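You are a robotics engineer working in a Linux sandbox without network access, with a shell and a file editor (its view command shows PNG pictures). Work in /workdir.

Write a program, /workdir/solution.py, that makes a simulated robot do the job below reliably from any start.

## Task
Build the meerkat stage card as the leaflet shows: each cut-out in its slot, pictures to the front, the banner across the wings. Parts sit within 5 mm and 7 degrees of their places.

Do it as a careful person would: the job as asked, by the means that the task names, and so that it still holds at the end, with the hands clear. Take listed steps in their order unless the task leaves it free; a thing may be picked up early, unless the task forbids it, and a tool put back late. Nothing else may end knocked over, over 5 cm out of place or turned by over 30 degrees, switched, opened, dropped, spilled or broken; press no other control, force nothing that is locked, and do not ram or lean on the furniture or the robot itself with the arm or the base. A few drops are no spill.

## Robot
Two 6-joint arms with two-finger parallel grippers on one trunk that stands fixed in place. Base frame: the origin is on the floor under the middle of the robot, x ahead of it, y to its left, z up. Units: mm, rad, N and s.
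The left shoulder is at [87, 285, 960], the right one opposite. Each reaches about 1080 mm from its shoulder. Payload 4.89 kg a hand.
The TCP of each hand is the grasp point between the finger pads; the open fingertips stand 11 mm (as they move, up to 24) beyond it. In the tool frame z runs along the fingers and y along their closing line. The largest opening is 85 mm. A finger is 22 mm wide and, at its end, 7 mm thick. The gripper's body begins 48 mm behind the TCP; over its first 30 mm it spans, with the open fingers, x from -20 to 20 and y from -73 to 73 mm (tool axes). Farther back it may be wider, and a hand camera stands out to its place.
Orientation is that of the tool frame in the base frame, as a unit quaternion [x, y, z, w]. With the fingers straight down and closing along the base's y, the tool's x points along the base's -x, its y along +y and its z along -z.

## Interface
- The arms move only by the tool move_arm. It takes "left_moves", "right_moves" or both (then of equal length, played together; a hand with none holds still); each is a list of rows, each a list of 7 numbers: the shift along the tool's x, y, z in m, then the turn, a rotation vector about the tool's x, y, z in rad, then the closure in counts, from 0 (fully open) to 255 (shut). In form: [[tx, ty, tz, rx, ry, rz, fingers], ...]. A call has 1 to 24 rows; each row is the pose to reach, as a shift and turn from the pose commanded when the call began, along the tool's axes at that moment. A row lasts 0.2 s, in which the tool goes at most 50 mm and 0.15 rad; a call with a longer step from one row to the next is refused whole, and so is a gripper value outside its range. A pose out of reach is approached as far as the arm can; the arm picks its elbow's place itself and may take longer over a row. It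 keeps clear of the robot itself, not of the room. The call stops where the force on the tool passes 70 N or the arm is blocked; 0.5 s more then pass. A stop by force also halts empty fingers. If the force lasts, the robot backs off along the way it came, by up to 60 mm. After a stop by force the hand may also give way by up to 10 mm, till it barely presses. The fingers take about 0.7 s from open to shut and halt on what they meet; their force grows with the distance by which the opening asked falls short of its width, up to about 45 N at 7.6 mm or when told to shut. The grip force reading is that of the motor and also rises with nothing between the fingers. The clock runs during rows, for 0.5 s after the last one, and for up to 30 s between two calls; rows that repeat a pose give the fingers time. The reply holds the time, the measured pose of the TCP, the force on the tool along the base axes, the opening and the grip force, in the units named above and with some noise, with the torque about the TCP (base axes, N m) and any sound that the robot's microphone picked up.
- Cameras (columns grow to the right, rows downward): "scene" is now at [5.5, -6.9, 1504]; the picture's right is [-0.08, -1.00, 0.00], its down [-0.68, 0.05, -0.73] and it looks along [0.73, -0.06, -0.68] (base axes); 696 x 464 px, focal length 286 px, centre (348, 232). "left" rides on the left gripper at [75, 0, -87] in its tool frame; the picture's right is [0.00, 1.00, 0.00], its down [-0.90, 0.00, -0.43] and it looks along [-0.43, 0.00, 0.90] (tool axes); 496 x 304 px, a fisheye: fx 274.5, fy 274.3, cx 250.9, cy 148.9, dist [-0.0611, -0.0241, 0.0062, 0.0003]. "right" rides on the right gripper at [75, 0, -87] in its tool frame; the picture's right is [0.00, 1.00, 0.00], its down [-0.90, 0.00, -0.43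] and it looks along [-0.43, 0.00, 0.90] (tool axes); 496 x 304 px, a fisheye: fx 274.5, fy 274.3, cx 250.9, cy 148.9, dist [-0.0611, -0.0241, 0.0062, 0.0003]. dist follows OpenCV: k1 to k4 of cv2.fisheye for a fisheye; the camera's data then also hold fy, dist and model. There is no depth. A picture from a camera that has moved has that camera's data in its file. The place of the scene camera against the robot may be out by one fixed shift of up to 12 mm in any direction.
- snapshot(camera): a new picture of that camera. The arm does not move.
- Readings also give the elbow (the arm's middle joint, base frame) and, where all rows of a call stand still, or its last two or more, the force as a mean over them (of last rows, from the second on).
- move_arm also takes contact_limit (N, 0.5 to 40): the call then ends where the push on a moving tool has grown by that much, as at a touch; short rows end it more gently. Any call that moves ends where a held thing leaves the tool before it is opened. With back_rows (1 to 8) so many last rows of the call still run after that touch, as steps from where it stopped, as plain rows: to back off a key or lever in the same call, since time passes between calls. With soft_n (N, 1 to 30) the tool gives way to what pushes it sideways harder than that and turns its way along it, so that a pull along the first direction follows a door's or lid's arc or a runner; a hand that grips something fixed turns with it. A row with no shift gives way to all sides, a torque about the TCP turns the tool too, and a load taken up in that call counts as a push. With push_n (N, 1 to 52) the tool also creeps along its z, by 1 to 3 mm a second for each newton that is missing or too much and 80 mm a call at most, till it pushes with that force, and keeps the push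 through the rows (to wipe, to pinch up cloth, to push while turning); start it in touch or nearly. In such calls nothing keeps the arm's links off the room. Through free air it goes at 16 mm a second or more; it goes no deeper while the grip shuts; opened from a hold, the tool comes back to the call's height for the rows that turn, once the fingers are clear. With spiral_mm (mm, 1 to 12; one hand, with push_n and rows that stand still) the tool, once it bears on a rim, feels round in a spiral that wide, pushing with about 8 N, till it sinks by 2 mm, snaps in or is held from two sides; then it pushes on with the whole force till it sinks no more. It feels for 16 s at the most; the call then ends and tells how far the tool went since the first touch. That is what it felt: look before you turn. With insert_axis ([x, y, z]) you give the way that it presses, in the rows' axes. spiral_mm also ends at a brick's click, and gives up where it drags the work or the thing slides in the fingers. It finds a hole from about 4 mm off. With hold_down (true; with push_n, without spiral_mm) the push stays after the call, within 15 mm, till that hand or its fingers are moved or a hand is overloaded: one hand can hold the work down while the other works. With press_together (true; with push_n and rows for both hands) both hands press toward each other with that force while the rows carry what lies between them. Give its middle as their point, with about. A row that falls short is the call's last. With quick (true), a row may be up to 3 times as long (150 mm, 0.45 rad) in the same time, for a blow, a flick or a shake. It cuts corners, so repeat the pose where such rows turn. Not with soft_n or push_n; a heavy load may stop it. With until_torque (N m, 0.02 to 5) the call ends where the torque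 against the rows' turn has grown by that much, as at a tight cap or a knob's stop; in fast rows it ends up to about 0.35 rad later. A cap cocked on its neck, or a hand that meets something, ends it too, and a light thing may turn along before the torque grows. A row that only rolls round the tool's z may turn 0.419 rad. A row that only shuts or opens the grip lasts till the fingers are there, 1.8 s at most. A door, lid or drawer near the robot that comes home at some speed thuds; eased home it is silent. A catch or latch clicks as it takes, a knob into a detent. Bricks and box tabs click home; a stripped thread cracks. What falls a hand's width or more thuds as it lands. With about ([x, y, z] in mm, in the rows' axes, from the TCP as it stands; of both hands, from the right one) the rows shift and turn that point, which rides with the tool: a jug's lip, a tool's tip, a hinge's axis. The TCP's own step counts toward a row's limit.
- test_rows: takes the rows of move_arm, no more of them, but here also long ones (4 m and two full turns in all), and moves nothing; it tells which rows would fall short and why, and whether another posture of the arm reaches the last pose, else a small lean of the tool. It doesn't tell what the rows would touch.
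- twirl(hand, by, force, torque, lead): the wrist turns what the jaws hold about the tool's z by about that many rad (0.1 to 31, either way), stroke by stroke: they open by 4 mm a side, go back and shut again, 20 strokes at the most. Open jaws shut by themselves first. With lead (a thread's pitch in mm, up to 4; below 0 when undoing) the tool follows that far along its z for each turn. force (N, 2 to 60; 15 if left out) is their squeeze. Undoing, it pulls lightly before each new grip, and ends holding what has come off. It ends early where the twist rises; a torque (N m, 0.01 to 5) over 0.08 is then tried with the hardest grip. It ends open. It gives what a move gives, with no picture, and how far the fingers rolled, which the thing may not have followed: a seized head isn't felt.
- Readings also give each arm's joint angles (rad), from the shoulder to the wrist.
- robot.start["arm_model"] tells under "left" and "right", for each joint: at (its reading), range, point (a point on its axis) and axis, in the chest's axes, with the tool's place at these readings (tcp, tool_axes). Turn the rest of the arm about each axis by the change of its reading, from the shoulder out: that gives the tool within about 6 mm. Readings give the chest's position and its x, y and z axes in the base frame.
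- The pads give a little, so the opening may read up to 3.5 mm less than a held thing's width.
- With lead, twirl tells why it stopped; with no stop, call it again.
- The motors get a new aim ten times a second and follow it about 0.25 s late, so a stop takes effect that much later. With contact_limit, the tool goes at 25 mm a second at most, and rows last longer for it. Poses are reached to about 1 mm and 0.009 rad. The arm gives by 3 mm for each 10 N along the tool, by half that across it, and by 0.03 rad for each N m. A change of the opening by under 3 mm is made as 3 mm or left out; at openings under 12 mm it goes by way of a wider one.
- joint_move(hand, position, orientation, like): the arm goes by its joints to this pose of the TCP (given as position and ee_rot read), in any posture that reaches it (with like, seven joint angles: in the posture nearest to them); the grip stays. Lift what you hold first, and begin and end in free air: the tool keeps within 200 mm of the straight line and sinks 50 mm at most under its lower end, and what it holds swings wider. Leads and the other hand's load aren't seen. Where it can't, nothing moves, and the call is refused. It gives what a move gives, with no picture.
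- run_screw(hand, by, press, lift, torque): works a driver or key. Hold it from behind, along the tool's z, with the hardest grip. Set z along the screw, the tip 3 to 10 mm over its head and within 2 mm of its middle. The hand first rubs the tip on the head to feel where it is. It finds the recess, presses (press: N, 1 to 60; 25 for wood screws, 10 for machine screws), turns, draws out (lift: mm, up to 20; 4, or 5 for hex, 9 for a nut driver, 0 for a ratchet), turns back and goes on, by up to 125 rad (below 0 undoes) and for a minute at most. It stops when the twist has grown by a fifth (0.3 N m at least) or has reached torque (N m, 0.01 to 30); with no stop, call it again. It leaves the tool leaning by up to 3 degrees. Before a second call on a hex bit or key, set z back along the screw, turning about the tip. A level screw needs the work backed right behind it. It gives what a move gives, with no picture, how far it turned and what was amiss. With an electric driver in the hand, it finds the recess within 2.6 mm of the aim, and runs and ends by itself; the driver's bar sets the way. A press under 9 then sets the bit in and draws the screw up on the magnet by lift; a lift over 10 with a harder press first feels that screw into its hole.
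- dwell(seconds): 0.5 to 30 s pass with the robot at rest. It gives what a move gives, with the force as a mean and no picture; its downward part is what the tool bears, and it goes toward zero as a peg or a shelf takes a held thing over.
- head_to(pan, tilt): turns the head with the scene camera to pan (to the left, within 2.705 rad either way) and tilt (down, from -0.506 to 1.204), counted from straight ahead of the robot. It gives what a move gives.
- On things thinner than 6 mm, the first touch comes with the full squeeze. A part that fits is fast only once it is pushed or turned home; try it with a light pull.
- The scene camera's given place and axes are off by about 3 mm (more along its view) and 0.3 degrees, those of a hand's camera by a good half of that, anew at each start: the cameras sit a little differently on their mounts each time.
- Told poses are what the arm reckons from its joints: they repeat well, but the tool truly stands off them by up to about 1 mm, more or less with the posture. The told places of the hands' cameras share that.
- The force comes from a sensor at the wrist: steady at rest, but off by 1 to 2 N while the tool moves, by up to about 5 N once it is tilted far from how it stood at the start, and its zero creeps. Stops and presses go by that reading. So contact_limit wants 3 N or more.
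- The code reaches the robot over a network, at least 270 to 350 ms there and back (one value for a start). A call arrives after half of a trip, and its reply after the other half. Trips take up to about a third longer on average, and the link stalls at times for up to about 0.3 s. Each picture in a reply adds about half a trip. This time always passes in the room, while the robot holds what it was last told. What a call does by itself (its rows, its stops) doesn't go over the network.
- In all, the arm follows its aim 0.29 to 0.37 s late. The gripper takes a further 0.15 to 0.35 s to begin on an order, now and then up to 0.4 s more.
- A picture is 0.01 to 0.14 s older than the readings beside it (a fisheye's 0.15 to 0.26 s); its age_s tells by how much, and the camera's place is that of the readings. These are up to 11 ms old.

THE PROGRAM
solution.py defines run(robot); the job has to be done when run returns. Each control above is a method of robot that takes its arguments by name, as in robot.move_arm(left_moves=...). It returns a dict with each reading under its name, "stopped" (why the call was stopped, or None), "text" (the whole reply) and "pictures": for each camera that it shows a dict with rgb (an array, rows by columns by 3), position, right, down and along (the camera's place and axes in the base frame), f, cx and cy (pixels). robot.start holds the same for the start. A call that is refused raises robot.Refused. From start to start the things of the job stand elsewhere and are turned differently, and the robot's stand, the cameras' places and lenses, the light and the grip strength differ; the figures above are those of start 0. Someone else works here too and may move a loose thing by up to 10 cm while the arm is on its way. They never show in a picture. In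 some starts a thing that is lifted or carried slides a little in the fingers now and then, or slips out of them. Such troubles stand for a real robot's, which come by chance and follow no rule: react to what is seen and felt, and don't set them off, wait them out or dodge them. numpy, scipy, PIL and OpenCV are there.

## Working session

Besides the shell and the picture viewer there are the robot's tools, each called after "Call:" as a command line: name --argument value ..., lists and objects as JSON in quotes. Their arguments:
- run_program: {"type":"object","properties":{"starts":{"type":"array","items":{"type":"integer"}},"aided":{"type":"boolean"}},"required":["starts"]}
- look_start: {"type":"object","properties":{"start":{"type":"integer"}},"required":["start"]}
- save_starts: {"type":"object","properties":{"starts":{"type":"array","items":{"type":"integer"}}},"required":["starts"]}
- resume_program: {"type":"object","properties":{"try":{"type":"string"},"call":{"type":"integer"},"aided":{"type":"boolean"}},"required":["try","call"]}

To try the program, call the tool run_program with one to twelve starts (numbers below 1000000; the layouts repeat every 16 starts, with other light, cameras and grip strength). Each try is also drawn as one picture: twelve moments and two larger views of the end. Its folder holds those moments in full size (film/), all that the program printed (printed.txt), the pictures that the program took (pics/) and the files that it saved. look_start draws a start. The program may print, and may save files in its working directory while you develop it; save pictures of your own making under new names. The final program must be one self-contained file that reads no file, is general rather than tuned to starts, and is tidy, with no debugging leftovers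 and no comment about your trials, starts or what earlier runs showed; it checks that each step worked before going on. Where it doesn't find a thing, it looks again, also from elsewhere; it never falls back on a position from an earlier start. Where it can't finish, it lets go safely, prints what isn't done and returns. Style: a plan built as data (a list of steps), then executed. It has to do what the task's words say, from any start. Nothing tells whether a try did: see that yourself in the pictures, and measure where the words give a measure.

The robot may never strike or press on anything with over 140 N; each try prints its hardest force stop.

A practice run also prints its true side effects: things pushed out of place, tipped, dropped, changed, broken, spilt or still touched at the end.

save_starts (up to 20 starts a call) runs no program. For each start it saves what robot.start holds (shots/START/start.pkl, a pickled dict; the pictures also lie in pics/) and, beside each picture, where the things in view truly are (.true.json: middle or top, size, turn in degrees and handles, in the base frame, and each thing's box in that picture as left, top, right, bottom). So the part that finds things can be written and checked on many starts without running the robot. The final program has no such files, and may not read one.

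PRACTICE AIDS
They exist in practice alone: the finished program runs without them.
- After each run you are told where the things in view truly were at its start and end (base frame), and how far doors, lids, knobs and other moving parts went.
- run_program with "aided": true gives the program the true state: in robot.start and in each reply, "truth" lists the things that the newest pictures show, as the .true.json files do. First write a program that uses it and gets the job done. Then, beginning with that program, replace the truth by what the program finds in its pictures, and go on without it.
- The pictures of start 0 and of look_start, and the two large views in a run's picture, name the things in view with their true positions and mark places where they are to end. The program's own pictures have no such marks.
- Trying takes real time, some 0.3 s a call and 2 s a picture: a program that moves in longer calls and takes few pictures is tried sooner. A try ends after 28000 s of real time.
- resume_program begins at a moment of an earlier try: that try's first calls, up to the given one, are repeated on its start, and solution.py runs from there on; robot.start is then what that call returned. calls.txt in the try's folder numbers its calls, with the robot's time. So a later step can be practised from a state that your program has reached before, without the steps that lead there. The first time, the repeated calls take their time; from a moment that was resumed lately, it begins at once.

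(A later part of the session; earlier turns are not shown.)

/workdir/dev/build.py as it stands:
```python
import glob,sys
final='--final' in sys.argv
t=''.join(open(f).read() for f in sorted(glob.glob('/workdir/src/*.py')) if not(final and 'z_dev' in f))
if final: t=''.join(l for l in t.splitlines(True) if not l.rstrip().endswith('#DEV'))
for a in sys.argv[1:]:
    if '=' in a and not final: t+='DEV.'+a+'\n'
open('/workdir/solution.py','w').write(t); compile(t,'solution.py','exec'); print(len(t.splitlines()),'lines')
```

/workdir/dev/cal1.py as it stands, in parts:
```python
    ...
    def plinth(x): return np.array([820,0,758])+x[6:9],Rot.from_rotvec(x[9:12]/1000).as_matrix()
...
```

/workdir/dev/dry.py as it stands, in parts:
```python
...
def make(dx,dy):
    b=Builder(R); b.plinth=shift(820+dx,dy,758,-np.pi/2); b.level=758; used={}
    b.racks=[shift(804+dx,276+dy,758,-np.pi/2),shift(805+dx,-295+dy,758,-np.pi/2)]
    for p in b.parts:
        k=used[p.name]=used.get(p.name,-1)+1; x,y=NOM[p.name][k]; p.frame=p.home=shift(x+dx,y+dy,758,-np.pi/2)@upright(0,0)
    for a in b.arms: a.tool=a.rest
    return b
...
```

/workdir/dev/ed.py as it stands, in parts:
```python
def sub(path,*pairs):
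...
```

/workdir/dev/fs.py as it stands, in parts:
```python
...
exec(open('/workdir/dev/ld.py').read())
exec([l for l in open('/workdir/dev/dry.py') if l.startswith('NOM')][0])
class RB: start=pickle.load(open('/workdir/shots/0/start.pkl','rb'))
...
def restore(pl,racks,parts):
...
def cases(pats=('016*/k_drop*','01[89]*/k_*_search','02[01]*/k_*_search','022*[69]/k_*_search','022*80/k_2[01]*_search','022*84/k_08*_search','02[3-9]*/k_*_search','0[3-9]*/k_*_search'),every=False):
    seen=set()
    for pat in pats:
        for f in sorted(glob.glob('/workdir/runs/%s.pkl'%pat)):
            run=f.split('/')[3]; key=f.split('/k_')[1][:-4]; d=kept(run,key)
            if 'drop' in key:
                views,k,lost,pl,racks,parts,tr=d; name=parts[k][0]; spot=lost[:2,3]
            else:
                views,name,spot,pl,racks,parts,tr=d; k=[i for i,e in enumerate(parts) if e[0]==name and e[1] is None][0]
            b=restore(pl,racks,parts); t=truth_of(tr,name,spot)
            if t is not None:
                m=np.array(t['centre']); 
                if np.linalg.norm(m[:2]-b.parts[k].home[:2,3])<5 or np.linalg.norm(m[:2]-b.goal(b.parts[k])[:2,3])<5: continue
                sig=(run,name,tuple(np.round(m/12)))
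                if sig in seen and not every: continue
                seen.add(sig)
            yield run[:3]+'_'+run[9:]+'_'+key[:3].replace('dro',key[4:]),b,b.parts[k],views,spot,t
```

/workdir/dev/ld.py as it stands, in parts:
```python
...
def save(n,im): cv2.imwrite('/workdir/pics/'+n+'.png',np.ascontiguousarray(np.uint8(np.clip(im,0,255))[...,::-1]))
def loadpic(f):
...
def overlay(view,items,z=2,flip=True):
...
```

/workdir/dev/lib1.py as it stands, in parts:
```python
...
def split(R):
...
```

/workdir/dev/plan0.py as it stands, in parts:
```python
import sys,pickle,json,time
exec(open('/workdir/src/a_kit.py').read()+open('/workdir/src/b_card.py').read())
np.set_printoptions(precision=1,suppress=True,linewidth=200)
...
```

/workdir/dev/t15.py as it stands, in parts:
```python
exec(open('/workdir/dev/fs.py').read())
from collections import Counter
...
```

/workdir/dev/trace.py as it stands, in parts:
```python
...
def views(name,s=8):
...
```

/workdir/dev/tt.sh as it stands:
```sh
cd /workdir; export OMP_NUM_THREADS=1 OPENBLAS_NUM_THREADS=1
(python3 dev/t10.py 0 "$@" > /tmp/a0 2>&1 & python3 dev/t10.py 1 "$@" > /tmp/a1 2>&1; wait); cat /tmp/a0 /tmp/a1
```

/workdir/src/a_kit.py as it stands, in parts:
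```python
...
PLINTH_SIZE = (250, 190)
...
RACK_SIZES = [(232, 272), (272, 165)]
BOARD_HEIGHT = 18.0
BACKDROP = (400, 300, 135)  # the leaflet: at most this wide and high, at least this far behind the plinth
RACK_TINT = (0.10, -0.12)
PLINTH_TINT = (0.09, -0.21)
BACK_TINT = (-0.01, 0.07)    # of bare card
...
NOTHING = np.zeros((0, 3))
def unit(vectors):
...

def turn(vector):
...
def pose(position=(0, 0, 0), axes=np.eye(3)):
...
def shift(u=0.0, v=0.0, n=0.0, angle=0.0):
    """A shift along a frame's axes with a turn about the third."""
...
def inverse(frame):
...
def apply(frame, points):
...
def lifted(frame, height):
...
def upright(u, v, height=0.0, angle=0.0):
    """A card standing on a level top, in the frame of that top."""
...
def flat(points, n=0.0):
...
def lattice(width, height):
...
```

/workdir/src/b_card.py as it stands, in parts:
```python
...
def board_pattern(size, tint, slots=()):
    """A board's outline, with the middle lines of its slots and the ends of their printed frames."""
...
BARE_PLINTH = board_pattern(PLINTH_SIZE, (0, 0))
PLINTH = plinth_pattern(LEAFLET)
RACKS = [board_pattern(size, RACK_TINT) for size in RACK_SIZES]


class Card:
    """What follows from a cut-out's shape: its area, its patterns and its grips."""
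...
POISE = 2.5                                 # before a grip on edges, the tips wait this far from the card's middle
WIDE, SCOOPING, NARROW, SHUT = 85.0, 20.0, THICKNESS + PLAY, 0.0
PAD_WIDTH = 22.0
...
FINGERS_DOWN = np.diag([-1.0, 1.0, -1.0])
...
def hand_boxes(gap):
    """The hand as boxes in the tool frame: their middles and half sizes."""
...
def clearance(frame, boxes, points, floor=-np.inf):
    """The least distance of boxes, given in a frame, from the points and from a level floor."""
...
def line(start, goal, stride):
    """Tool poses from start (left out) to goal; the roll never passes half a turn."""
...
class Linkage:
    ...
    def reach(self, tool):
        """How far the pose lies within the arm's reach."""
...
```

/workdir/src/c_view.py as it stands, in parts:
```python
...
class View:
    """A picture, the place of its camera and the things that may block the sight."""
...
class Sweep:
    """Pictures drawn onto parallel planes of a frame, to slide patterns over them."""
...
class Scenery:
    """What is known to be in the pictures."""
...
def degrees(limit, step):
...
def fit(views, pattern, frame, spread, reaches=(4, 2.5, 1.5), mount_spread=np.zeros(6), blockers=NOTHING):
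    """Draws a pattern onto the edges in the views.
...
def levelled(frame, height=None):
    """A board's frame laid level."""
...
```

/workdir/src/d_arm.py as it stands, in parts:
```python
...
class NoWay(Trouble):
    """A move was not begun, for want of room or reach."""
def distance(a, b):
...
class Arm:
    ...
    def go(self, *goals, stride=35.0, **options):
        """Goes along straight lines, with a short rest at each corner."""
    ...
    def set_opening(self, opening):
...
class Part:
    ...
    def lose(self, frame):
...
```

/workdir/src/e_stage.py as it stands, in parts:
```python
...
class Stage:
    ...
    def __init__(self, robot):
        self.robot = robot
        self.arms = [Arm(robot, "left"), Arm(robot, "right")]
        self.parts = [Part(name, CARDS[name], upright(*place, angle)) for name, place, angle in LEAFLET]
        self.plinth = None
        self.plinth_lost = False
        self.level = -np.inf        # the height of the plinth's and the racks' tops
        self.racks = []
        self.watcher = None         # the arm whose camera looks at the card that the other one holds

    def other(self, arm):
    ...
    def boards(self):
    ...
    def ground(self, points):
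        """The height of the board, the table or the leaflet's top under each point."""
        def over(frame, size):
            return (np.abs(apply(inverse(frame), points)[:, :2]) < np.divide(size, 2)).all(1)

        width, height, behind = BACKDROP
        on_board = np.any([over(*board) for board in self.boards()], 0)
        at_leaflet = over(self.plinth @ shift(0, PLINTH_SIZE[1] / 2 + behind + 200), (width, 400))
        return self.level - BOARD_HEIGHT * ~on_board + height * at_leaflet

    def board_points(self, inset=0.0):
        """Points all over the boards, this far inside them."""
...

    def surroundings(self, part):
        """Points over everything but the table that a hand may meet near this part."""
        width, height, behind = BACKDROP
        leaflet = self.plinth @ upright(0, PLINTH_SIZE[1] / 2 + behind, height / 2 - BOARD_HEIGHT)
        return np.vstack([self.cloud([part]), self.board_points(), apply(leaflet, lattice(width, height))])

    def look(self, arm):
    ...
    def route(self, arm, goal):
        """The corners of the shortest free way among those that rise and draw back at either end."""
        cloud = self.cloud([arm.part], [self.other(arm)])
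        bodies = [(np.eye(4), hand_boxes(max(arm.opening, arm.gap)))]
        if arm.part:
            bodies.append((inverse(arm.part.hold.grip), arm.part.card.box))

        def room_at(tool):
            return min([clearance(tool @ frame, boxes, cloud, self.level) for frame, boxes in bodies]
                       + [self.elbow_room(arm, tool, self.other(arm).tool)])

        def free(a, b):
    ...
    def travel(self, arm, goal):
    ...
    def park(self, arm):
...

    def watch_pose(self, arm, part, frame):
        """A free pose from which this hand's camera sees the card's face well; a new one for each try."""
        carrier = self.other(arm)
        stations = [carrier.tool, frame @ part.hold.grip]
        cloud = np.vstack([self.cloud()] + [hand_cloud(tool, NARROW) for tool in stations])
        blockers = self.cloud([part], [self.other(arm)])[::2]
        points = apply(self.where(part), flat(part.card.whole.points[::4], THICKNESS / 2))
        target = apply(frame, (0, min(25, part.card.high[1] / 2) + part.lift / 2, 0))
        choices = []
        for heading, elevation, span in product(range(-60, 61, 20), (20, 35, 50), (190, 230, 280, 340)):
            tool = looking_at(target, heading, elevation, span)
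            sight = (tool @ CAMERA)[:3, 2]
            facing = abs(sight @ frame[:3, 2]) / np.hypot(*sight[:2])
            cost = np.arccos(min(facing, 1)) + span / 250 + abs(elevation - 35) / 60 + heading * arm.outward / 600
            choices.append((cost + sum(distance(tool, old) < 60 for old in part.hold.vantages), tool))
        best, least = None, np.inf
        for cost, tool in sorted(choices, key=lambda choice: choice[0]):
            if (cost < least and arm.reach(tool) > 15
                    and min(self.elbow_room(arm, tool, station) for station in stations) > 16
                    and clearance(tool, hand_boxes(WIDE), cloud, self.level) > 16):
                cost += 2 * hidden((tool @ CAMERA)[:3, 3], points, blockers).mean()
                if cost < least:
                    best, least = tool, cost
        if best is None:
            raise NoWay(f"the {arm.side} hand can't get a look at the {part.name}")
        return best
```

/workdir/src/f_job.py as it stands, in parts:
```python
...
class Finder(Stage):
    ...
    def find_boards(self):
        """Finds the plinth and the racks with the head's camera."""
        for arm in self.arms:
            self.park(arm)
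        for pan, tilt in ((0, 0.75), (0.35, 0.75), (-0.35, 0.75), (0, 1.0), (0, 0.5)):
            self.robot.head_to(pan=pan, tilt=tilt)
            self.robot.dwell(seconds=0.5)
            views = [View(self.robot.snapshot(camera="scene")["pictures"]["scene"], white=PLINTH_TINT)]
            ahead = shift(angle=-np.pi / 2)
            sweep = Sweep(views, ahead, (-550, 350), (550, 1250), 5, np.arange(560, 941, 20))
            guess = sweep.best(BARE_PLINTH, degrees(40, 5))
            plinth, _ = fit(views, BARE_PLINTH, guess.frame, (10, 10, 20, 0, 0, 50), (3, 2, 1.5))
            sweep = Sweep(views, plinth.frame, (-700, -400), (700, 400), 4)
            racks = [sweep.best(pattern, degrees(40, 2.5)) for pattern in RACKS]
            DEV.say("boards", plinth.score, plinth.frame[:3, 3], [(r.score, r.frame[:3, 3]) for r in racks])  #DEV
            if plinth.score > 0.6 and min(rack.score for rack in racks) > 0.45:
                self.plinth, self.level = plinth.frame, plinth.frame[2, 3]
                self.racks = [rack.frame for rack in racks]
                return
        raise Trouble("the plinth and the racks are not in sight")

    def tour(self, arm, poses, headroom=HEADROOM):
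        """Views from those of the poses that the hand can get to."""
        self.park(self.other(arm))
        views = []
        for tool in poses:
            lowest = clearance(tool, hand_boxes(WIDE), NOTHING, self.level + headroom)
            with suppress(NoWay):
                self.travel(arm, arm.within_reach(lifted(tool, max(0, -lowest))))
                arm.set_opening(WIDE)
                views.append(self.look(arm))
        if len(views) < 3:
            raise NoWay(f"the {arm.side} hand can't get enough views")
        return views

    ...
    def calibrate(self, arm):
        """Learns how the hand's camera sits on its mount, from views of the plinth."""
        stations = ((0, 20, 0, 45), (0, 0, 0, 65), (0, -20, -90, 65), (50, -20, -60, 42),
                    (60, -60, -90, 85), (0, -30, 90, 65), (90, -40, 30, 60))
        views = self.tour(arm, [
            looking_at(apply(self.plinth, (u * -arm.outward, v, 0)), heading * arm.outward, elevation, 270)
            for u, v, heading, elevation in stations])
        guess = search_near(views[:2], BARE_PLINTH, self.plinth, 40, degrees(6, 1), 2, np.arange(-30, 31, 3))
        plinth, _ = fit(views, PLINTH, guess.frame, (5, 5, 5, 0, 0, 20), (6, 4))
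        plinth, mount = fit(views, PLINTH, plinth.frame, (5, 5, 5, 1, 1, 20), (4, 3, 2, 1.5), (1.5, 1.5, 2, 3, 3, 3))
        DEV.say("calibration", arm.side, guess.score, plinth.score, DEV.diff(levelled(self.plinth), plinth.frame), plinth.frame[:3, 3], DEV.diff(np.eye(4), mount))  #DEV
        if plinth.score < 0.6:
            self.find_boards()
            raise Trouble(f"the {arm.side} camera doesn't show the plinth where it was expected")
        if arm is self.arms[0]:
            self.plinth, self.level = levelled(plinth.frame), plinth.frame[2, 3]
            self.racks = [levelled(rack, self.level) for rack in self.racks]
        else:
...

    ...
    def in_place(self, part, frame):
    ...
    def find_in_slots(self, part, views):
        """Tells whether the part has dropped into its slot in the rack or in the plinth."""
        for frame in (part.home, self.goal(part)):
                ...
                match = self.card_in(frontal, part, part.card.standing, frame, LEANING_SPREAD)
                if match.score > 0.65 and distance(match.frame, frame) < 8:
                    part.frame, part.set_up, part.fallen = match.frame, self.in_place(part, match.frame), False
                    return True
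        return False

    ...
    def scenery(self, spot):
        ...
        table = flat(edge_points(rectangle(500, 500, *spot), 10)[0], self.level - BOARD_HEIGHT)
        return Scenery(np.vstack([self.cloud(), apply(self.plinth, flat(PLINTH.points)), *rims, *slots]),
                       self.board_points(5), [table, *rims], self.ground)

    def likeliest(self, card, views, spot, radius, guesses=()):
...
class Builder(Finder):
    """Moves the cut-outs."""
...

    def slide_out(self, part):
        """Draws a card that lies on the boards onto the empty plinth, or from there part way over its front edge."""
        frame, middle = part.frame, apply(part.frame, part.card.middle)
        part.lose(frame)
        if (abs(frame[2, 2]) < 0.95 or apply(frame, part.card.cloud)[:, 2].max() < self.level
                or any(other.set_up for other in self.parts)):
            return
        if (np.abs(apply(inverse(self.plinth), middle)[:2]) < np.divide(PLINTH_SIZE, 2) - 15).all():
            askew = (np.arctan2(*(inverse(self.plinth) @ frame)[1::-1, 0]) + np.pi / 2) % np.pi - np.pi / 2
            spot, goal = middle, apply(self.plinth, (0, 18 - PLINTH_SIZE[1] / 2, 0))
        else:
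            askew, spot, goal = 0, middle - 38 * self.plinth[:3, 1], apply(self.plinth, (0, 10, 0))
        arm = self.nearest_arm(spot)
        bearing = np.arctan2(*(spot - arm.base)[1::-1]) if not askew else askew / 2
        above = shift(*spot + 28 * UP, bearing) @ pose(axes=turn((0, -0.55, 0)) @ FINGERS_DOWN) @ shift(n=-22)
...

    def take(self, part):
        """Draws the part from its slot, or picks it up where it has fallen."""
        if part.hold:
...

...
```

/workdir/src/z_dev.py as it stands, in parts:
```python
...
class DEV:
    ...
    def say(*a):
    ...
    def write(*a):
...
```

```bash
cd /workdir && grep -n BACKDROP src/*.py dev/*.py && python3 - <<'E'
exec(open('dev/ed.py').read())
sub('a_kit.py',"""BACKDROP = (400, 300, 135)  # the leaflet: at most this wide and high, at least this far behind the plinth
""","""SHEET_SIZE = (422, 302)     # the leaflet's, which stands behind the plinth
SHEET_SLOPE = np.radians(60)
""")
sub('b_card.py',"""RACKS = [board_pattern(size, RACK_TINT) for size in RACK_SIZES]
""","""RACKS = [board_pattern(size, RACK_TINT) for size in RACK_SIZES]
SHEET = board_pattern(SHEET_SIZE, BACK_TINT)
SHEET_ON_FOOT = pose(axes=turn((SHEET_SLOPE, 0, 0))) @ shift(v=SHEET_SIZE[1] / 2)
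""")
sub('e_stage.py',"""        self.racks = []
""","""        self.racks = []
        self.leaflet = None         # the frame of the table's top at the middle of the leaflet's foot
""","""        width, height, behind = BACKDROP
        on_board = np.any([over(*board) for board in self.boards()], 0)
        at_leaflet = over(self.plinth @ shift(0, PLINTH_SIZE[1] / 2 + behind + 200), (width, 400))
        return self.level - BOARD_HEIGHT * ~on_board + height * at_leaflet
""","""        on_board = np.any([over(*board) for board in self.boards()], 0)
        u, v, _ = apply(inverse(self.leaflet), points).T
        sheet = (np.abs(u) < SHEET_SIZE[0] / 2) * v.clip(0) * np.tan(SHEET_SLOPE)
        return self.level - BOARD_HEIGHT * ~on_board + sheet
""","the board, the table or the leaflet's top under","the board, the table or the leaflet under",
"""    def surroundings(self, part):
        \"\"\"Points over everything but the table that a hand may meet near this part.\"\"\"
        width, height, behind = BACKDROP
        leaflet = self.plinth @ upright(0, PLINTH_SIZE[1] / 2 + behind, height / 2 - BOARD_HEIGHT)
        return np.vstack([self.cloud([part]), self.board_points(), apply(leaflet, lattice(width, height))])
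""","""    def leaflet_points(self):
        \"\"\"Points just before the leaflet, once it has been found.\"\"\"
        if self.leaflet is None:
            return NOTHING
        return apply(self.leaflet @ SHEET_ON_FOOT @ shift(n=7), lattice(*np.add(SHEET_SIZE, 10)))

    def surroundings(self, part):
        \"\"\"Points over everything but the table that a hand may meet near this part.\"\"\"
        return np.vstack([self.cloud([part]), self.board_points(), self.leaflet_points()])
""","""        cloud = self.cloud([arm.part], [self.other(arm)])
        bodies""","""        cloud = np.vstack([self.cloud([arm.part], [self.other(arm)]), self.leaflet_points()[::5]])
        bodies""")
sub('f_job.py',"""                self.racks = [rack.frame for rack in racks]
""","""                self.racks, self.leaflet = [rack.frame for rack in racks], self.leaflet_in(views)
""","""    def tour(self""","""    def leaflet_in(self, views):
        guesses = []
        for angle in degrees(12, 2):
            frame = self.plinth @ shift(0, PLINTH_SIZE[1] / 2, -BOARD_HEIGHT, angle) @ SHEET_ON_FOOT
            frame[:3, 2] = self.plinth[:3, 1]       # the planes step back along the table
            guesses.append(Sweep(views, frame, (-450, -160), (450, 165), 5, np.arange(10, 250, 5))
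                           .best(SHEET, rows=(0, 0)))
        best = max(guesses, key=lambda guess: guess.score)
        DEV.say("leaflet", best.score, apply(best.frame, (0, -SHEET_SIZE[1] / 2, 0)), best.frame[0, 0])  #DEV
        return levelled(best.frame @ shift(v=-SHEET_SIZE[1] / 2))

    def tour(self""","""            self.plinth, self.level = levelled(plinth.frame), plinth.frame[2, 3]
""","""            self.leaflet = levelled(plinth.frame) @ inverse(self.plinth) @ self.leaflet
            self.plinth, self.level = levelled(plinth.frame), plinth.frame[2, 3]
""","""        return Scenery(np.vstack([self.cloud(), apply(self.plinth, flat(PLINTH.points)), *rims, *slots]),
                       self.board_points(5), [table, *rims], self.ground)
""","""        sheet = apply(self.leaflet @ SHEET_ON_FOOT, flat(SHEET.points))
        return Scenery(np.vstack([self.cloud(), apply(self.plinth, flat(PLINTH.points)), *rims, *slots]),
                       np.vstack([self.board_points(5), self.leaflet_points()]), [table, sheet, *rims], self.ground)
""","""                if match.score > 0.65 and distance(match.frame, frame) < 8:
                    part.frame, part.set_up, part.fallen = match.frame, self.in_place(part, match.frame), False
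                    return True
""","""                if match.score > 0.65:
                    part.frame, part.set_up = match.frame, self.in_place(part, match.frame)
                    part.fallen = distance(match.frame, frame) > 8
                    return True
""","""Tells whether the part has dropped into its slot in the rack or in the plinth.""","""Tells whether the part has dropped into its slot in the rack or in the plinth, or is wedged there.""")
s=open('src/f_job.py').read()
a=s.index('    def slide_out'); b=s.index('    def take(self')
s=s[:a]+'''    def slide_out(self, part):
        """Lets go of a card on the boards that can't be gripped, after drawing it to a better place."""
        frame = part.frame
        part.lose(frame)
        arm, start, motion = self.slide_plan(part, frame)
        self.park(self.other(arm))
        arm.set_opening(SLIDING)
        self.travel(arm, lifted(start, 28))
        arm.go(lifted(start, -8), stride=3, contact_limit=4)
        part.lose(motion @ frame)
        arm.go(motion @ arm.tool, stride=12, push_n=4)
        arm.go(lifted(arm.tool, 25), stride=8)

'''+s[b:]
open('src/f_job.py','w').write(s)
sub('e_stage.py',"""    def watch_pose(self""","""    def slide_plan(self, part, frame):
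        \"\"\"The arm, its pose on the card and the motion that draws a card lying on the boards onto the
        empty plinth, or from there part way over the plinth's front edge.\"\"\"
        middle = apply(frame, part.card.middle)
        if (np.abs(apply(inverse(self.plinth), middle)[:2]) < np.divide(PLINTH_SIZE, 2) - 15).all():
            askew = (np.arctan2(*(inverse(self.plinth) @ frame)[1::-1, 0]) + np.pi / 2) % np.pi - np.pi / 2
            spot, goal = middle, apply(self.plinth, (0, 18 - PLINTH_SIZE[1] / 2, 0))
        else:
            askew, goal = 0, self.plinth[:3, 3]
            spot = middle + 38 * unit(goal - middle)
        motion = shift(*goal[:2], 0, -askew) @ shift(*-middle[:2])
        if (abs(frame[2, 2]) > 0.95 and apply(frame, part.card.cloud)[:, 2].max() > self.level
                and not any(other.set_up for other in self.parts)):
            cloud, bearings = self.surroundings(part), sorted(degrees(90, 15), key=lambda angle: abs(angle - askew / 2))
            for lean, bearing, arm in product((0.2, 0.4, 0.6), bearings, self.arms):
                start = shift(*spot, bearing) @ pose(axes=turn((0, -lean, 0)) @ FINGERS_DOWN) @ shift(n=-22)
                if all(arm.reach(tool) > 15 and clearance(tool, hand_boxes(SLIDING), cloud) > 4
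                       for end in (motion @ start, lifted(start, 20))
                       for tool in line(lifted(start, 18), lifted(end, 18), 15)):
                    return arm, start, motion
        raise NoWay(f"the {part.name} can neither be gripped nor slid where it lies")

    def watch_pose(self""")
sub('b_card.py',"WIDE, SCOOPING, NARROW, SHUT = 85.0, 20.0,","WIDE, SLIDING, SCOOPING, NARROW, SHUT = 85.0, 36.0, 20.0,")
E
python3 - <<'E'
import re
s=open('/workdir/dev/fs.py').read()
s=s.replace("            b=restore(pl,racks,parts); t=","            b=restore(pl,racks,parts); b.leaflet=leaflet_of(run,pl); t=")
s=s.replace("KEY={","""def leaflet_of(run,pl):
    f='/workdir/runs/%s/leaflet.npy'%run
    if not glob.glob(f):
        b=Builder(RB); views=[View(loadpic(sorted(glob.glob('/workdir/runs/%s/pics/*scene.png'%run))[-1]),white=PLINTH_TINT)]
        g=Sweep(views,shift(angle=-np.pi/2),(-550,350),(550,1250),5,np.arange(700,800,20)).best(BARE_PLINTH,degrees(10,5))
        b.plinth=fit(views,BARE_PLINTH,g.frame,(10,10,20,0,0,50),(3,2,1.5))[0].frame
        np.save(f,pl@inverse(b.plinth)@b.leaflet_in(views))
    return np.load(f)
KEY={""")
open('/workdir/dev/fs.py','w').write(s)
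s=open('/workdir/dev/dry.py').read()
s=s.replace("    for p in b.parts:\n        k=used","    b.leaflet=b.plinth@shift(0,95+55,-18)\n    for p in b.parts:\n        k=used")
open('/workdir/dev/dry.py','w').write(s)
E
cat > dev/t22.py <<'E'
exec(open('/workdir/dev/fs.py').read())
DEV.say=staticmethod(lambda *a:print(a[1].round(2),a[2].round(),'%.2f'%a[3],end=' '))
ims=[]
for d in sorted(glob.glob('/workdir/runs/02[3-5]*'))[:12]:
    run=d.split('/')[-1]; t=time.time()
    b=Builder(RB); views=[View(loadpic(sorted(glob.glob('/workdir/runs/%s/pics/*scene.png'%run))[-1]),white=PLINTH_TINT)]
    g=Sweep(views,shift(angle=-np.pi/2),(-550,350),(550,1250),5,np.arange(700,800,20)).best(BARE_PLINTH,degrees(10,5))
    b.plinth=fit(views,BARE_PLINTH,g.frame,(10,10,20,0,0,50),(3,2,1.5))[0].frame; t=time.time()
    L=b.leaflet_in(views); print(run,'%.1fs'%(time.time()-t))
    ims.append(overlay(views[0],[(SHEET,L@SHEET_ON_FOOT)],2,False)[200:500,540:900])
save('a',np.vstack([np.hstack(ims[k:k+4]) for k in range(0,12,4)]))
E
python3 dev/t22.py
```

```text
src/a_kit.py:105:BACKDROP = (400, 300, 135)  # the leaflet: at most this wide and high, at least this far behind the plinth
src/e_stage.py:54:        width, height, behind = BACKDROP
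src/e_stage.py:70:        width, height, behind = BACKDROP
dev/final_023.py:105:BACKDROP = (400, 300, 135)  # the leaflet: at most this wide and high, at least this far behind the plinth
dev/final_023.py:1050:        width, height, behind = BACKDROP
dev/final_023.py:1066:        width, height, behind = BACKDROP
1.06 [1031.  -80.  749.] 0.11 023_start100 1.8s
0.93 [1020.   96.  744.] -0.14 023_start101 1.6s
0.99 [1014. -224.  747.] -0.10 023_start102 1.8s
1.07 [1114.   17.  743.] -0.07 023_start105 1.6s
1.02 [986. -95. 746.] -0.10 024_start103 1.7s
1.07 [1092.  -71.  744.] 0.10 024_start107 1.7s
1.05 [1046. -162.  756.] -0.08 024_start109 1.6s
1.06 [1000.  -14.  747.] 0.06 024_start96 1.6s
1.06 [1001.   -9.  745.] 0.11 025_start208 1.6s
0.97 [1015.  -80.  747.] 0.17 025_start209 1.6s
1.02 [1046.  -91.  753.] 0.10 025_start212 1.7s
0.91 [1030.  104.  735.] -0.14 025_start213 1.6s
```

View /workdir/pics/a.png

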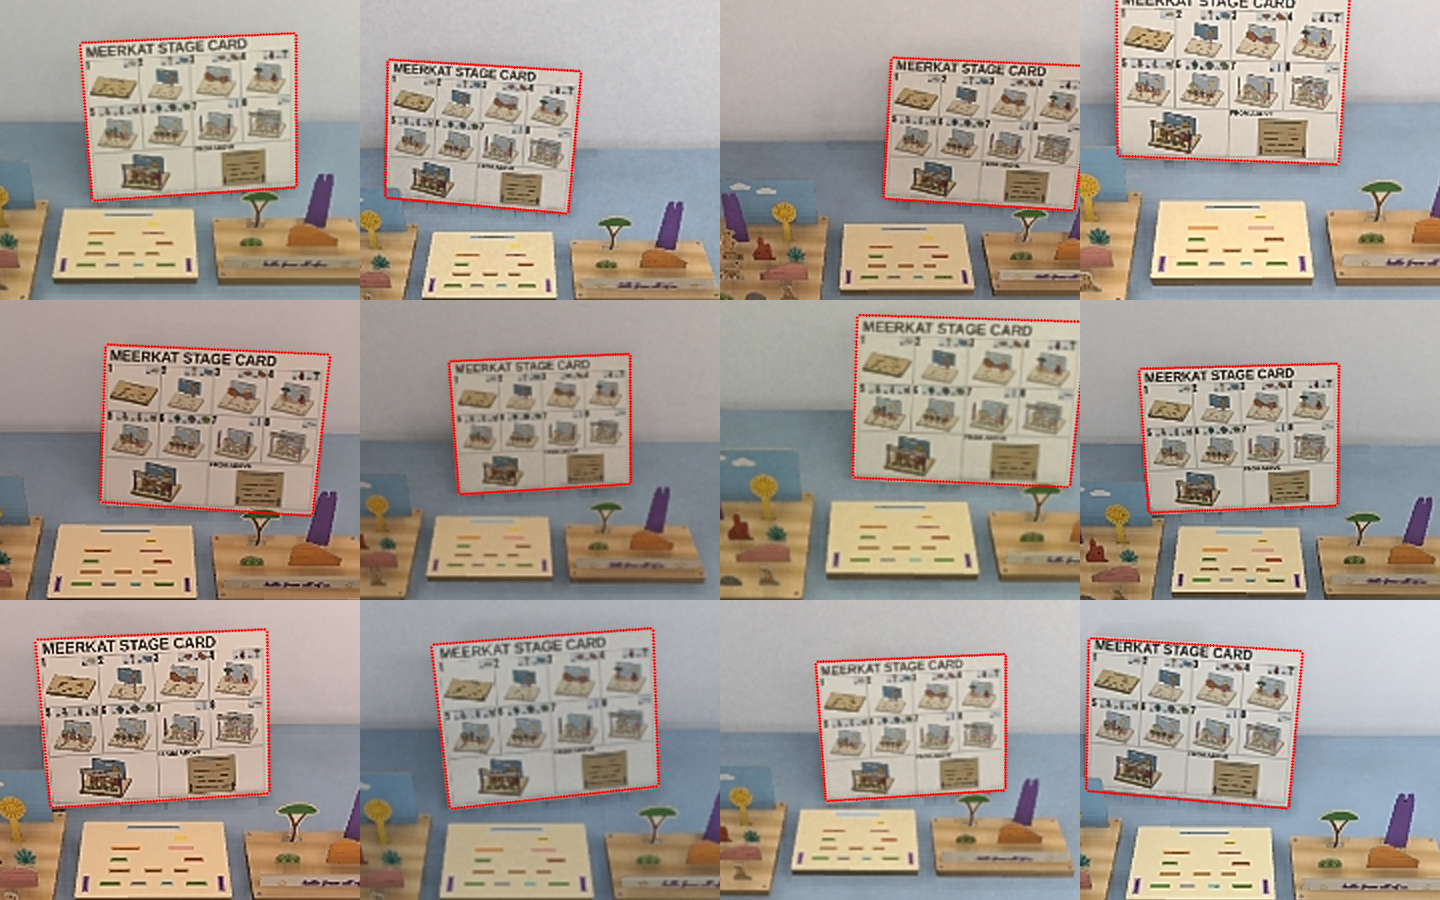

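```bash
cd /workdir && cat dev/t10.py; timeout 570 bash dev/tt.sh 024_ 025_ 026_ 019_57 020_73 | cut -c1-2500
```

```text
exec(open('/workdir/dev/fs.py').read())
w=int(sys.argv[1]); only=[a for a in sys.argv[2:] if '=' not in a]; last=[None]
for a in sys.argv[2:]:
    if '=' in a: exec(a)
DEV.say=staticmethod(lambda *a: last.__setitem__(0,a)); out={}; ok=[]; T=[]
C=[c for c in cases() if not only or any(o in c[0] or o in c[2].name for o in only)]
for tag,b,part,views,spot,t in C[w::2]:
    if np.linalg.norm(spot-t['centre'][:2])>100: spot=(spot+2*np.array(t['centre'][:2]))/3
    t0=time.time(); fr=b.likeliest(part.card,views,spot,75).frame; a=last[0]; out[tag]=fr; T.append(time.time()-t0)
    e=np.linalg.norm(apply(fr,part.card.middle)-t['centre']); tilt=np.degrees(np.arccos(fr[2,1]))
    if e<4 and abs(tilt-t['tilt'])<9: ok.append('%.0f/%.0f%s'%(100*a[1],100*a[2],'f' if abs(fr[2,2])>.9999 else 'F' if abs(fr[2,2])>.99 else ''))
    else: print(tag,part.name[:8],'BAD e%.0f t%.0f(%d)'%(e,tilt,t['tilt']),'%.2f %.2f'%(a[1],a[2]))
print(len(ok),'ok',*ok,'%.0fs'%np.mean(T))
pickle.dump(out,open('/workdir/dev/found%d.pkl'%w,'wb'))
026_217_074 sky BAD e157 t32(7) 0.21 0.63
10 ok 22/78 63/80f 52/74 52/90f 37/77 62/76f 70/93 63/82f 64/86 56/92F 12s
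026_208_119 sky BAD e116 t153(7) 0.26 0.63
9 ok 59/96f 77/90f 50/88f 71/90f 53/92f 41/80 43/90 95/87f 49/96f 12s
```

```bash
cd /workdir && timeout 575 bash dev/tt.sh 016_ 018_ 019_ 020_ 021_ 022_ | cut -c1-2500; python3 dev/build.py SABOTAGE=1 PARTS=1 FIRST=5 DRAWS=1
```

```text
016_24_02 high dun BAD e13 t147(0) 0.38 0.53
35 ok 36/67 78/93 71/86f 53/89 72/89f 73/88f 54/76 106/81f 58/91 66/88 65/86f 65/88 61/85 49/77 44/79f 71/90 69/94 70/85 46/85f 59/96f 52/78 88/87f 54/84f 45/62 44/89f 37/73 78/97f 33/59 76/97f 64/92f 47/90 52/73 48/81 54/81f 51/70 11s
021_69_364 standing BAD e107 t102(16) 0.46 0.02
35 ok 52/82f 66/86f 33/80 25/80 33/75 98/81f 36/87f 44/82f 50/79 57/88 64/89f 63/88f 22/78 66/91F 55/83 40/80f 68/92 67/91 73/97f 38/75 63/80f 62/88f 49/88f 58/84f 57/94f 46/92 36/79 35/77 33/72 36/77 67/75 62/90f 71/90f 57/94F 51/78 11s
1924 lines
```

Call:
run_program --starts '[208,212,214,219]' --aided true

```text
start 208: the program ran to its end; ended at 314 s after 120 calls; force stops 0; side effects: none; picture: runs/027_start208/film.png
truly, at the start (base frame, mm): sky panel middle [915.0, 275.0, 807.0], turned -90.0 degrees; sun cut-out middle [860.0, 235.0, 800.0], turned -90.0 degrees; high dune cut-out middle [805.0, -335.0, 777.0], turned -90.0 degrees; low dune cut-out middle [750.0, 230.0, 772.0], turned -90.0 degrees; tree cut-out middle [860.0, -240.0, 793.0], turned -90.0 degrees; termite mound cut-out middle [805.0, 275.0, 781.0], turned -90.0 degrees; trotting meerkat cut-out middle [750.0, 330.0, 777.0], turned -90.0 degrees; standing meerkat cut-out middle [805.0, 337.0, 790.0], turned -90.0 degrees; meerkat pup cut-out middle [695.0, 213.0, 771.0], turned -90.0 degrees; grass cut-out middle [695.0, 335.0, 762.0], turned -90.0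 degrees; grass cut-out middle [805.0, -225.0, 762.0], turned -90.0 degrees; boulder cut-out middle [695.0, 275.0, 762.0], turned -90.0 degrees; aloe cut-out middle [805.0, 213.0, 768.0], turned -90.0 degrees; purple wing middle [860.0, 335.0, 811.0], turned -90.0 degrees; purple wing middle [860.0, -350.0, 811.0], turned -90.0 degrees; greeting banner middle [750.0, -295.0, 763.0], turned -90.0 degrees
truly, at the end (base frame, mm): sky panel middle [898.0, 0.0, 807.0], turned -90.0 degrees; sun cut-out middle [860.0, 235.0, 800.0], turned -90.0 degrees; high dune cut-out middle [805.0, -335.0, 777.0], turned -90.0 degrees; low dune cut-out middle [750.0, 230.0, 772.0], turned -90.0 degrees; tree cut-out middle [860.0, -240.0, 793.0], turned -90.0 degrees; termite mound cut-out middle [805.0, 275.0, 781.0], turned -90.0 degrees; trotting meerkat cut-out middle [750.0, 330.0, 777.0], turned -90.0 degrees; standing meerkat cut-out middle [805.0, 337.0, 790.0], turned -90.0 degrees; meerkat pup cut-out middle [695.0, 213.0, 771.0], turned -90.0 degrees; grass cut-out middle [695.0, 335.0, 762.0], turned -90.0 degrees; grass cut-out middle [805.0, -225.0, 762.0], turned -90.0 degrees; boulder cut-out middle [695.0, 275.0, 762.0], turned -90.0 degrees; aloe cut-out middle [805.0, 213.0, 768.0], turned -90.0 degrees; purple wing middle [860.0, 335.0, 811.0], turned -90.0 degrees; purple wing middle [860.0, -350.0, 811.0], turned -90.0 degrees; greeting banner middle [750.0, -295.0, 763.0], turned -90.0 degrees
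set up the sky: the sky slipped out of the fingers
The stage card is built.

start 212: the program ran to its end; ended at 1643 s after 508 calls; force stops 0; side effects: none; picture: runs/027_start212/film.png
truly, at the start (base frame, mm): sky panel middle [965.0, 325.0, 807.0], turned -90.0 degrees; sun cut-out middle [910.0, 285.0, 800.0], turned -90.0 degrees; high dune cut-out middle [855.0, -285.0, 777.0], turned -90.0 degrees; low dune cut-out middle [800.0, 280.0, 772.0], turned -90.0 degrees; tree cut-out middle [910.0, -190.0, 793.0], turned -90.0 degrees; termite mound cut-out middle [855.0, 325.0, 781.0], turned -90.0 degrees; trotting meerkat cut-out middle [800.0, 380.0, 777.0], turned -90.0 degrees; standing meerkat cut-out middle [855.0, 387.0, 790.0], turned -90.0 degrees; meerkat pup cut-out middle [745.0, 263.0, 771.0], turned -90.0 degrees; grass cut-out middle [745.0, 385.0, 762.0], turned -90.0 degrees; grass cut-out middle [855.0, -175.0, 762.0], turned -90.0 degrees; boulder cut-out middle [745.0, 325.0, 762.0], turned -90.0 degrees; aloe cut-out middle [855.0, 263.0, 768.0], turned -90.0 degrees; purple wing middle [910.0, 385.0, 811.0], turned -90.0 degrees; purple wing middle [910.0, -300.0, 811.0], turned -90.0 degrees; greeting banner middle [800.0, -245.0, 763.0], turned -90.0 degrees
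truly, at the end (base frame, mm): sky panel middle [948.0, 51.0, 807.0], turned -90.0 degrees; sun cut-out middle [910.0, 285.0, 800.0], turned -90.0 degrees; high dune cut-out middle [855.0, -285.0, 777.0], turned -90.0 degrees; low dune cut-out middle [800.0, 280.0, 772.0], turned -90.0 degrees; tree cut-out middle [910.0, -190.0, 793.0], turned -90.0 degrees; termite mound cut-out middle [855.0, 325.0, 781.0], turned -90.0 degrees; trotting meerkat cut-out middle [800.0, 380.0, 777.0], turned -90.0 degrees; standing meerkat cut-out middle [855.0, 387.0, 790.0], turned -90.0 degrees; meerkat pup cut-out middle [745.0, 263.0, 771.0], turned -90.0 degrees; grass cut-out middle [745.0, 385.0, 762.0], turned -90.0 degrees; grass cut-out middle [855.0, -175.0, 762.0], turned -90.0 degrees; boulder cut-out middle [745.0, 325.0, 762.0], turned -90.0 degrees; aloe cut-out middle [855.0, 264.0, 768.0], turned -91.0 degrees; purple wing middle [910.0, 385.0, 811.0], turned -90.0 degrees; purple wing middle [910.0, -300.0, 811.0], turned -90.0 degrees; greeting banner middle [800.0, -245.0, 763.0], turned -90.0 degrees
set up the sky: the sky slipped out of the fingers
set up the sky: the fingers can't get at the sky where it lies
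set up the sky: the fingers missed the sky
set up the sky: the sky is nowhere to be seen
set up the sky: the sky can neither be gripped nor slid where it lies
The stage card is built.

start 214: the program ran to its end; ended at 603 s after 200 calls; force stops 0; side effects: none; picture: runs/027_start214/film.png
truly, at the start (base frame, mm): sky panel middle [915.0, 225.0, 807.0], turned -90.0 degrees; sun cut-out middle [860.0, 185.0, 800.0], turned -90.0 degrees; high dune cut-out middle [805.0, -385.0, 777.0], turned -90.0 degrees; low dune cut-out middle [750.0, 180.0, 772.0], turned -90.0 degrees; tree cut-out middle [860.0, -290.0, 793.0], turned -90.0 degrees; termite mound cut-out middle [805.0, 225.0, 781.0], turned -90.0 degrees; trotting meerkat cut-out middle [750.0, 280.0, 777.0], turned -90.0 degrees; standing meerkat cut-out middle [805.0, 287.0, 790.0], turned -90.0 degrees; meerkat pup cut-out middle [695.0, 163.0, 771.0], turned -90.0 degrees; grass cut-out middle [695.0, 285.0, 762.0], turned -90.0 degrees; grass cut-out middle [805.0, -275.0, 762.0], turned -90.0 degrees; boulder cut-out middle [695.0, 225.0, 762.0], turned -90.0 degrees; aloe cut-out middle [805.0, 163.0, 768.0], turned -90.0 degrees; purple wing middle [860.0, 285.0, 811.0], turned -90.0 degrees; purple wing middle [860.0, -400.0, 811.0], turned -90.0 degrees; greeting banner middle [750.0, -345.0, 763.0], turned -90.0 degrees
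truly, at the end (base frame, mm): sky panel middle [898.0, -50.0, 807.0], turned -90.0 degrees; sun cut-out middle [675.0, -23.0, 741.0], turned -37.0 degrees; high dune cut-out middle [805.0, -385.0, 777.0], turned -90.0 degrees; low dune cut-out middle [750.0, 180.0, 772.0], turned -90.0 degrees; tree cut-out middle [860.0, -290.0, 793.0], turned -90.0 degrees; termite mound cut-out middle [805.0, 225.0, 781.0], turned -90.0 degrees; trotting meerkat cut-out middle [750.0, 280.0, 777.0], turned -90.0 degrees; standing meerkat cut-out middle [805.0, 287.0, 790.0], turned -90.0 degrees; meerkat pup cut-out middle [695.0, 163.0, 771.0], turned -90.0 degrees; grass cut-out middle [695.0, 285.0, 762.0], turned -90.0 degrees; grass cut-out middle [805.0, -275.0, 762.0], turned -90.0 degrees; boulder cut-out middle [695.0, 225.0, 762.0], turned -90.0 degrees; aloe cut-out middle [805.0, 163.0, 768.0], turned -90.0 degrees; purple wing middle [860.0, 285.0, 811.0], turned -90.0 degrees; purple wing middle [860.0, -400.0, 811.0], turned -90.0 degrees; greeting banner middle [750.0, -345.0, 763.0], turned -90.0 degrees
set up the sky: the sky slipped out of the fingers
set up the sky: the fingers can't get at the sky where it lies
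set up the sky: the fingers can't get at the sky where it lies
The stage card is built.

start 219: the program ran to its end; ended at 334 s after 121 calls; force stops 0; side effects: none; picture: runs/027_start219/film.png
truly, at the start (base frame, mm): sky panel middle [965.0, 325.0, 807.0], turned -90.0 degrees; sun cut-out middle [910.0, 285.0, 800.0], turned -90.0 degrees; high dune cut-out middle [855.0, -285.0, 777.0], turned -90.0 degrees; low dune cut-out middle [800.0, 280.0, 772.0], turned -90.0 degrees; tree cut-out middle [910.0, -190.0, 793.0], turned -90.0 degrees; termite mound cut-out middle [855.0, 325.0, 781.0], turned -90.0 degrees; trotting meerkat cut-out middle [800.0, 380.0, 777.0], turned -90.0 degrees; standing meerkat cut-out middle [855.0, 387.0, 790.0], turned -90.0 degrees; meerkat pup cut-out middle [745.0, 263.0, 771.0], turned -90.0 degrees; grass cut-out middle [745.0, 385.0, 762.0], turned -90.0 degrees; grass cut-out middle [855.0, -175.0, 762.0], turned -90.0 degrees; boulder cut-out middle [745.0, 325.0, 762.0], turned -90.0 degrees; aloe cut-out middle [855.0, 263.0, 768.0], turned -90.0 degrees; purple wing middle [910.0, 385.0, 811.0], turned -90.0 degrees; purple wing middle [910.0, -300.0, 811.0], turned -90.0 degrees; greeting banner middle [800.0, -245.0, 763.0], turned -90.0 degrees
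truly, at the end (base frame, mm): sky panel middle [946.0, 50.0, 807.0], turned -90.0 degrees; sun cut-out middle [910.0, 285.0, 800.0], turned -90.0 degrees; high dune cut-out middle [855.0, -285.0, 777.0], turned -90.0 degrees; low dune cut-out middle [800.0, 280.0, 772.0], turned -90.0 degrees; tree cut-out middle [910.0, -190.0, 793.0], turned -90.0 degrees; termite mound cut-out middle [855.0, 325.0, 781.0], turned -90.0 degrees; trotting meerkat cut-out middle [800.0, 380.0, 777.0], turned -90.0 degrees; standing meerkat cut-out middle [855.0, 387.0, 790.0], turned -90.0 degrees; meerkat pup cut-out middle [745.0, 263.0, 771.0], turned -90.0 degrees; grass cut-out middle [745.0, 385.0, 762.0], turned -90.0 degrees; grass cut-out middle [855.0, -175.0, 762.0], turned -90.0 degrees; boulder cut-out middle [745.0, 325.0, 762.0], turned -90.0 degrees; aloe cut-out middle [855.0, 263.0, 768.0], turned -90.0 degrees; purple wing middle [910.0, 385.0, 811.0], turned -90.0 degrees; purple wing middle [910.0, -300.0, 811.0], turned -90.0 degrees; greeting banner middle [800.0, -245.0, 763.0], turned -90.0 degrees
set up the sky: the sky slipped out of the fingers
The stage card is built.
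```

```bash
cd /workdir && python3 dev/res.py 027 | cut -c1-220 | head -150
```

```text
# 027_start208 [114 300s 
  sky: <51 take l 30> **57 sabotage sky **60 T:sky slipped out of the fingers (0.33 -3 35 -6) (0.65 -12 12 -95) **74 guess 0.25 0.6 [1014 106 799] [-0.01 -0.84 -0.53] **86 guess 0.21 0.62 [1013 106 799] [-0. -0.85 -0.53]
# 027_start212 [501 1625s 
  sky: <51 take l 40> **57 sabotage sky **60 T:sky slipped out of the fingers (0.16 28 25 5) (0.33 27 4 20) **74 guess 0.2 0.94 [878 147 760] [ 0. 0. -1.] **86 guess 0.43 0.96 [878 147 760] [-0. -0. -1.] **86 true [[[879
# 027_start214 [194 589s 
  sky: <51 take l 40> **57 sabotage sky **60 T:sky slipped out of the fingers (0.24 31 25 8) (0.39 -18 17 -3) **74 guess 0.57 0.93 [913 119 761] [-0. -0.01 -1. ] **86 guess 0.58 0.93 [913 119 762] [-0.01 -0.01 -1. ] **86
# 027_start219 [115 319s 
  sky: <51 take l 40> **57 sabotage sky **60 T:sky slipped out of the fingers (0.17 26 17 -135) (0.25 -11 31 26) **74 guess 0.58 0.82 [1020 211 754] [-0. -0.21 0.98] **86 guess 0.64 0.81 [1021 211 754] [-0. -0.21 0.98] *
```

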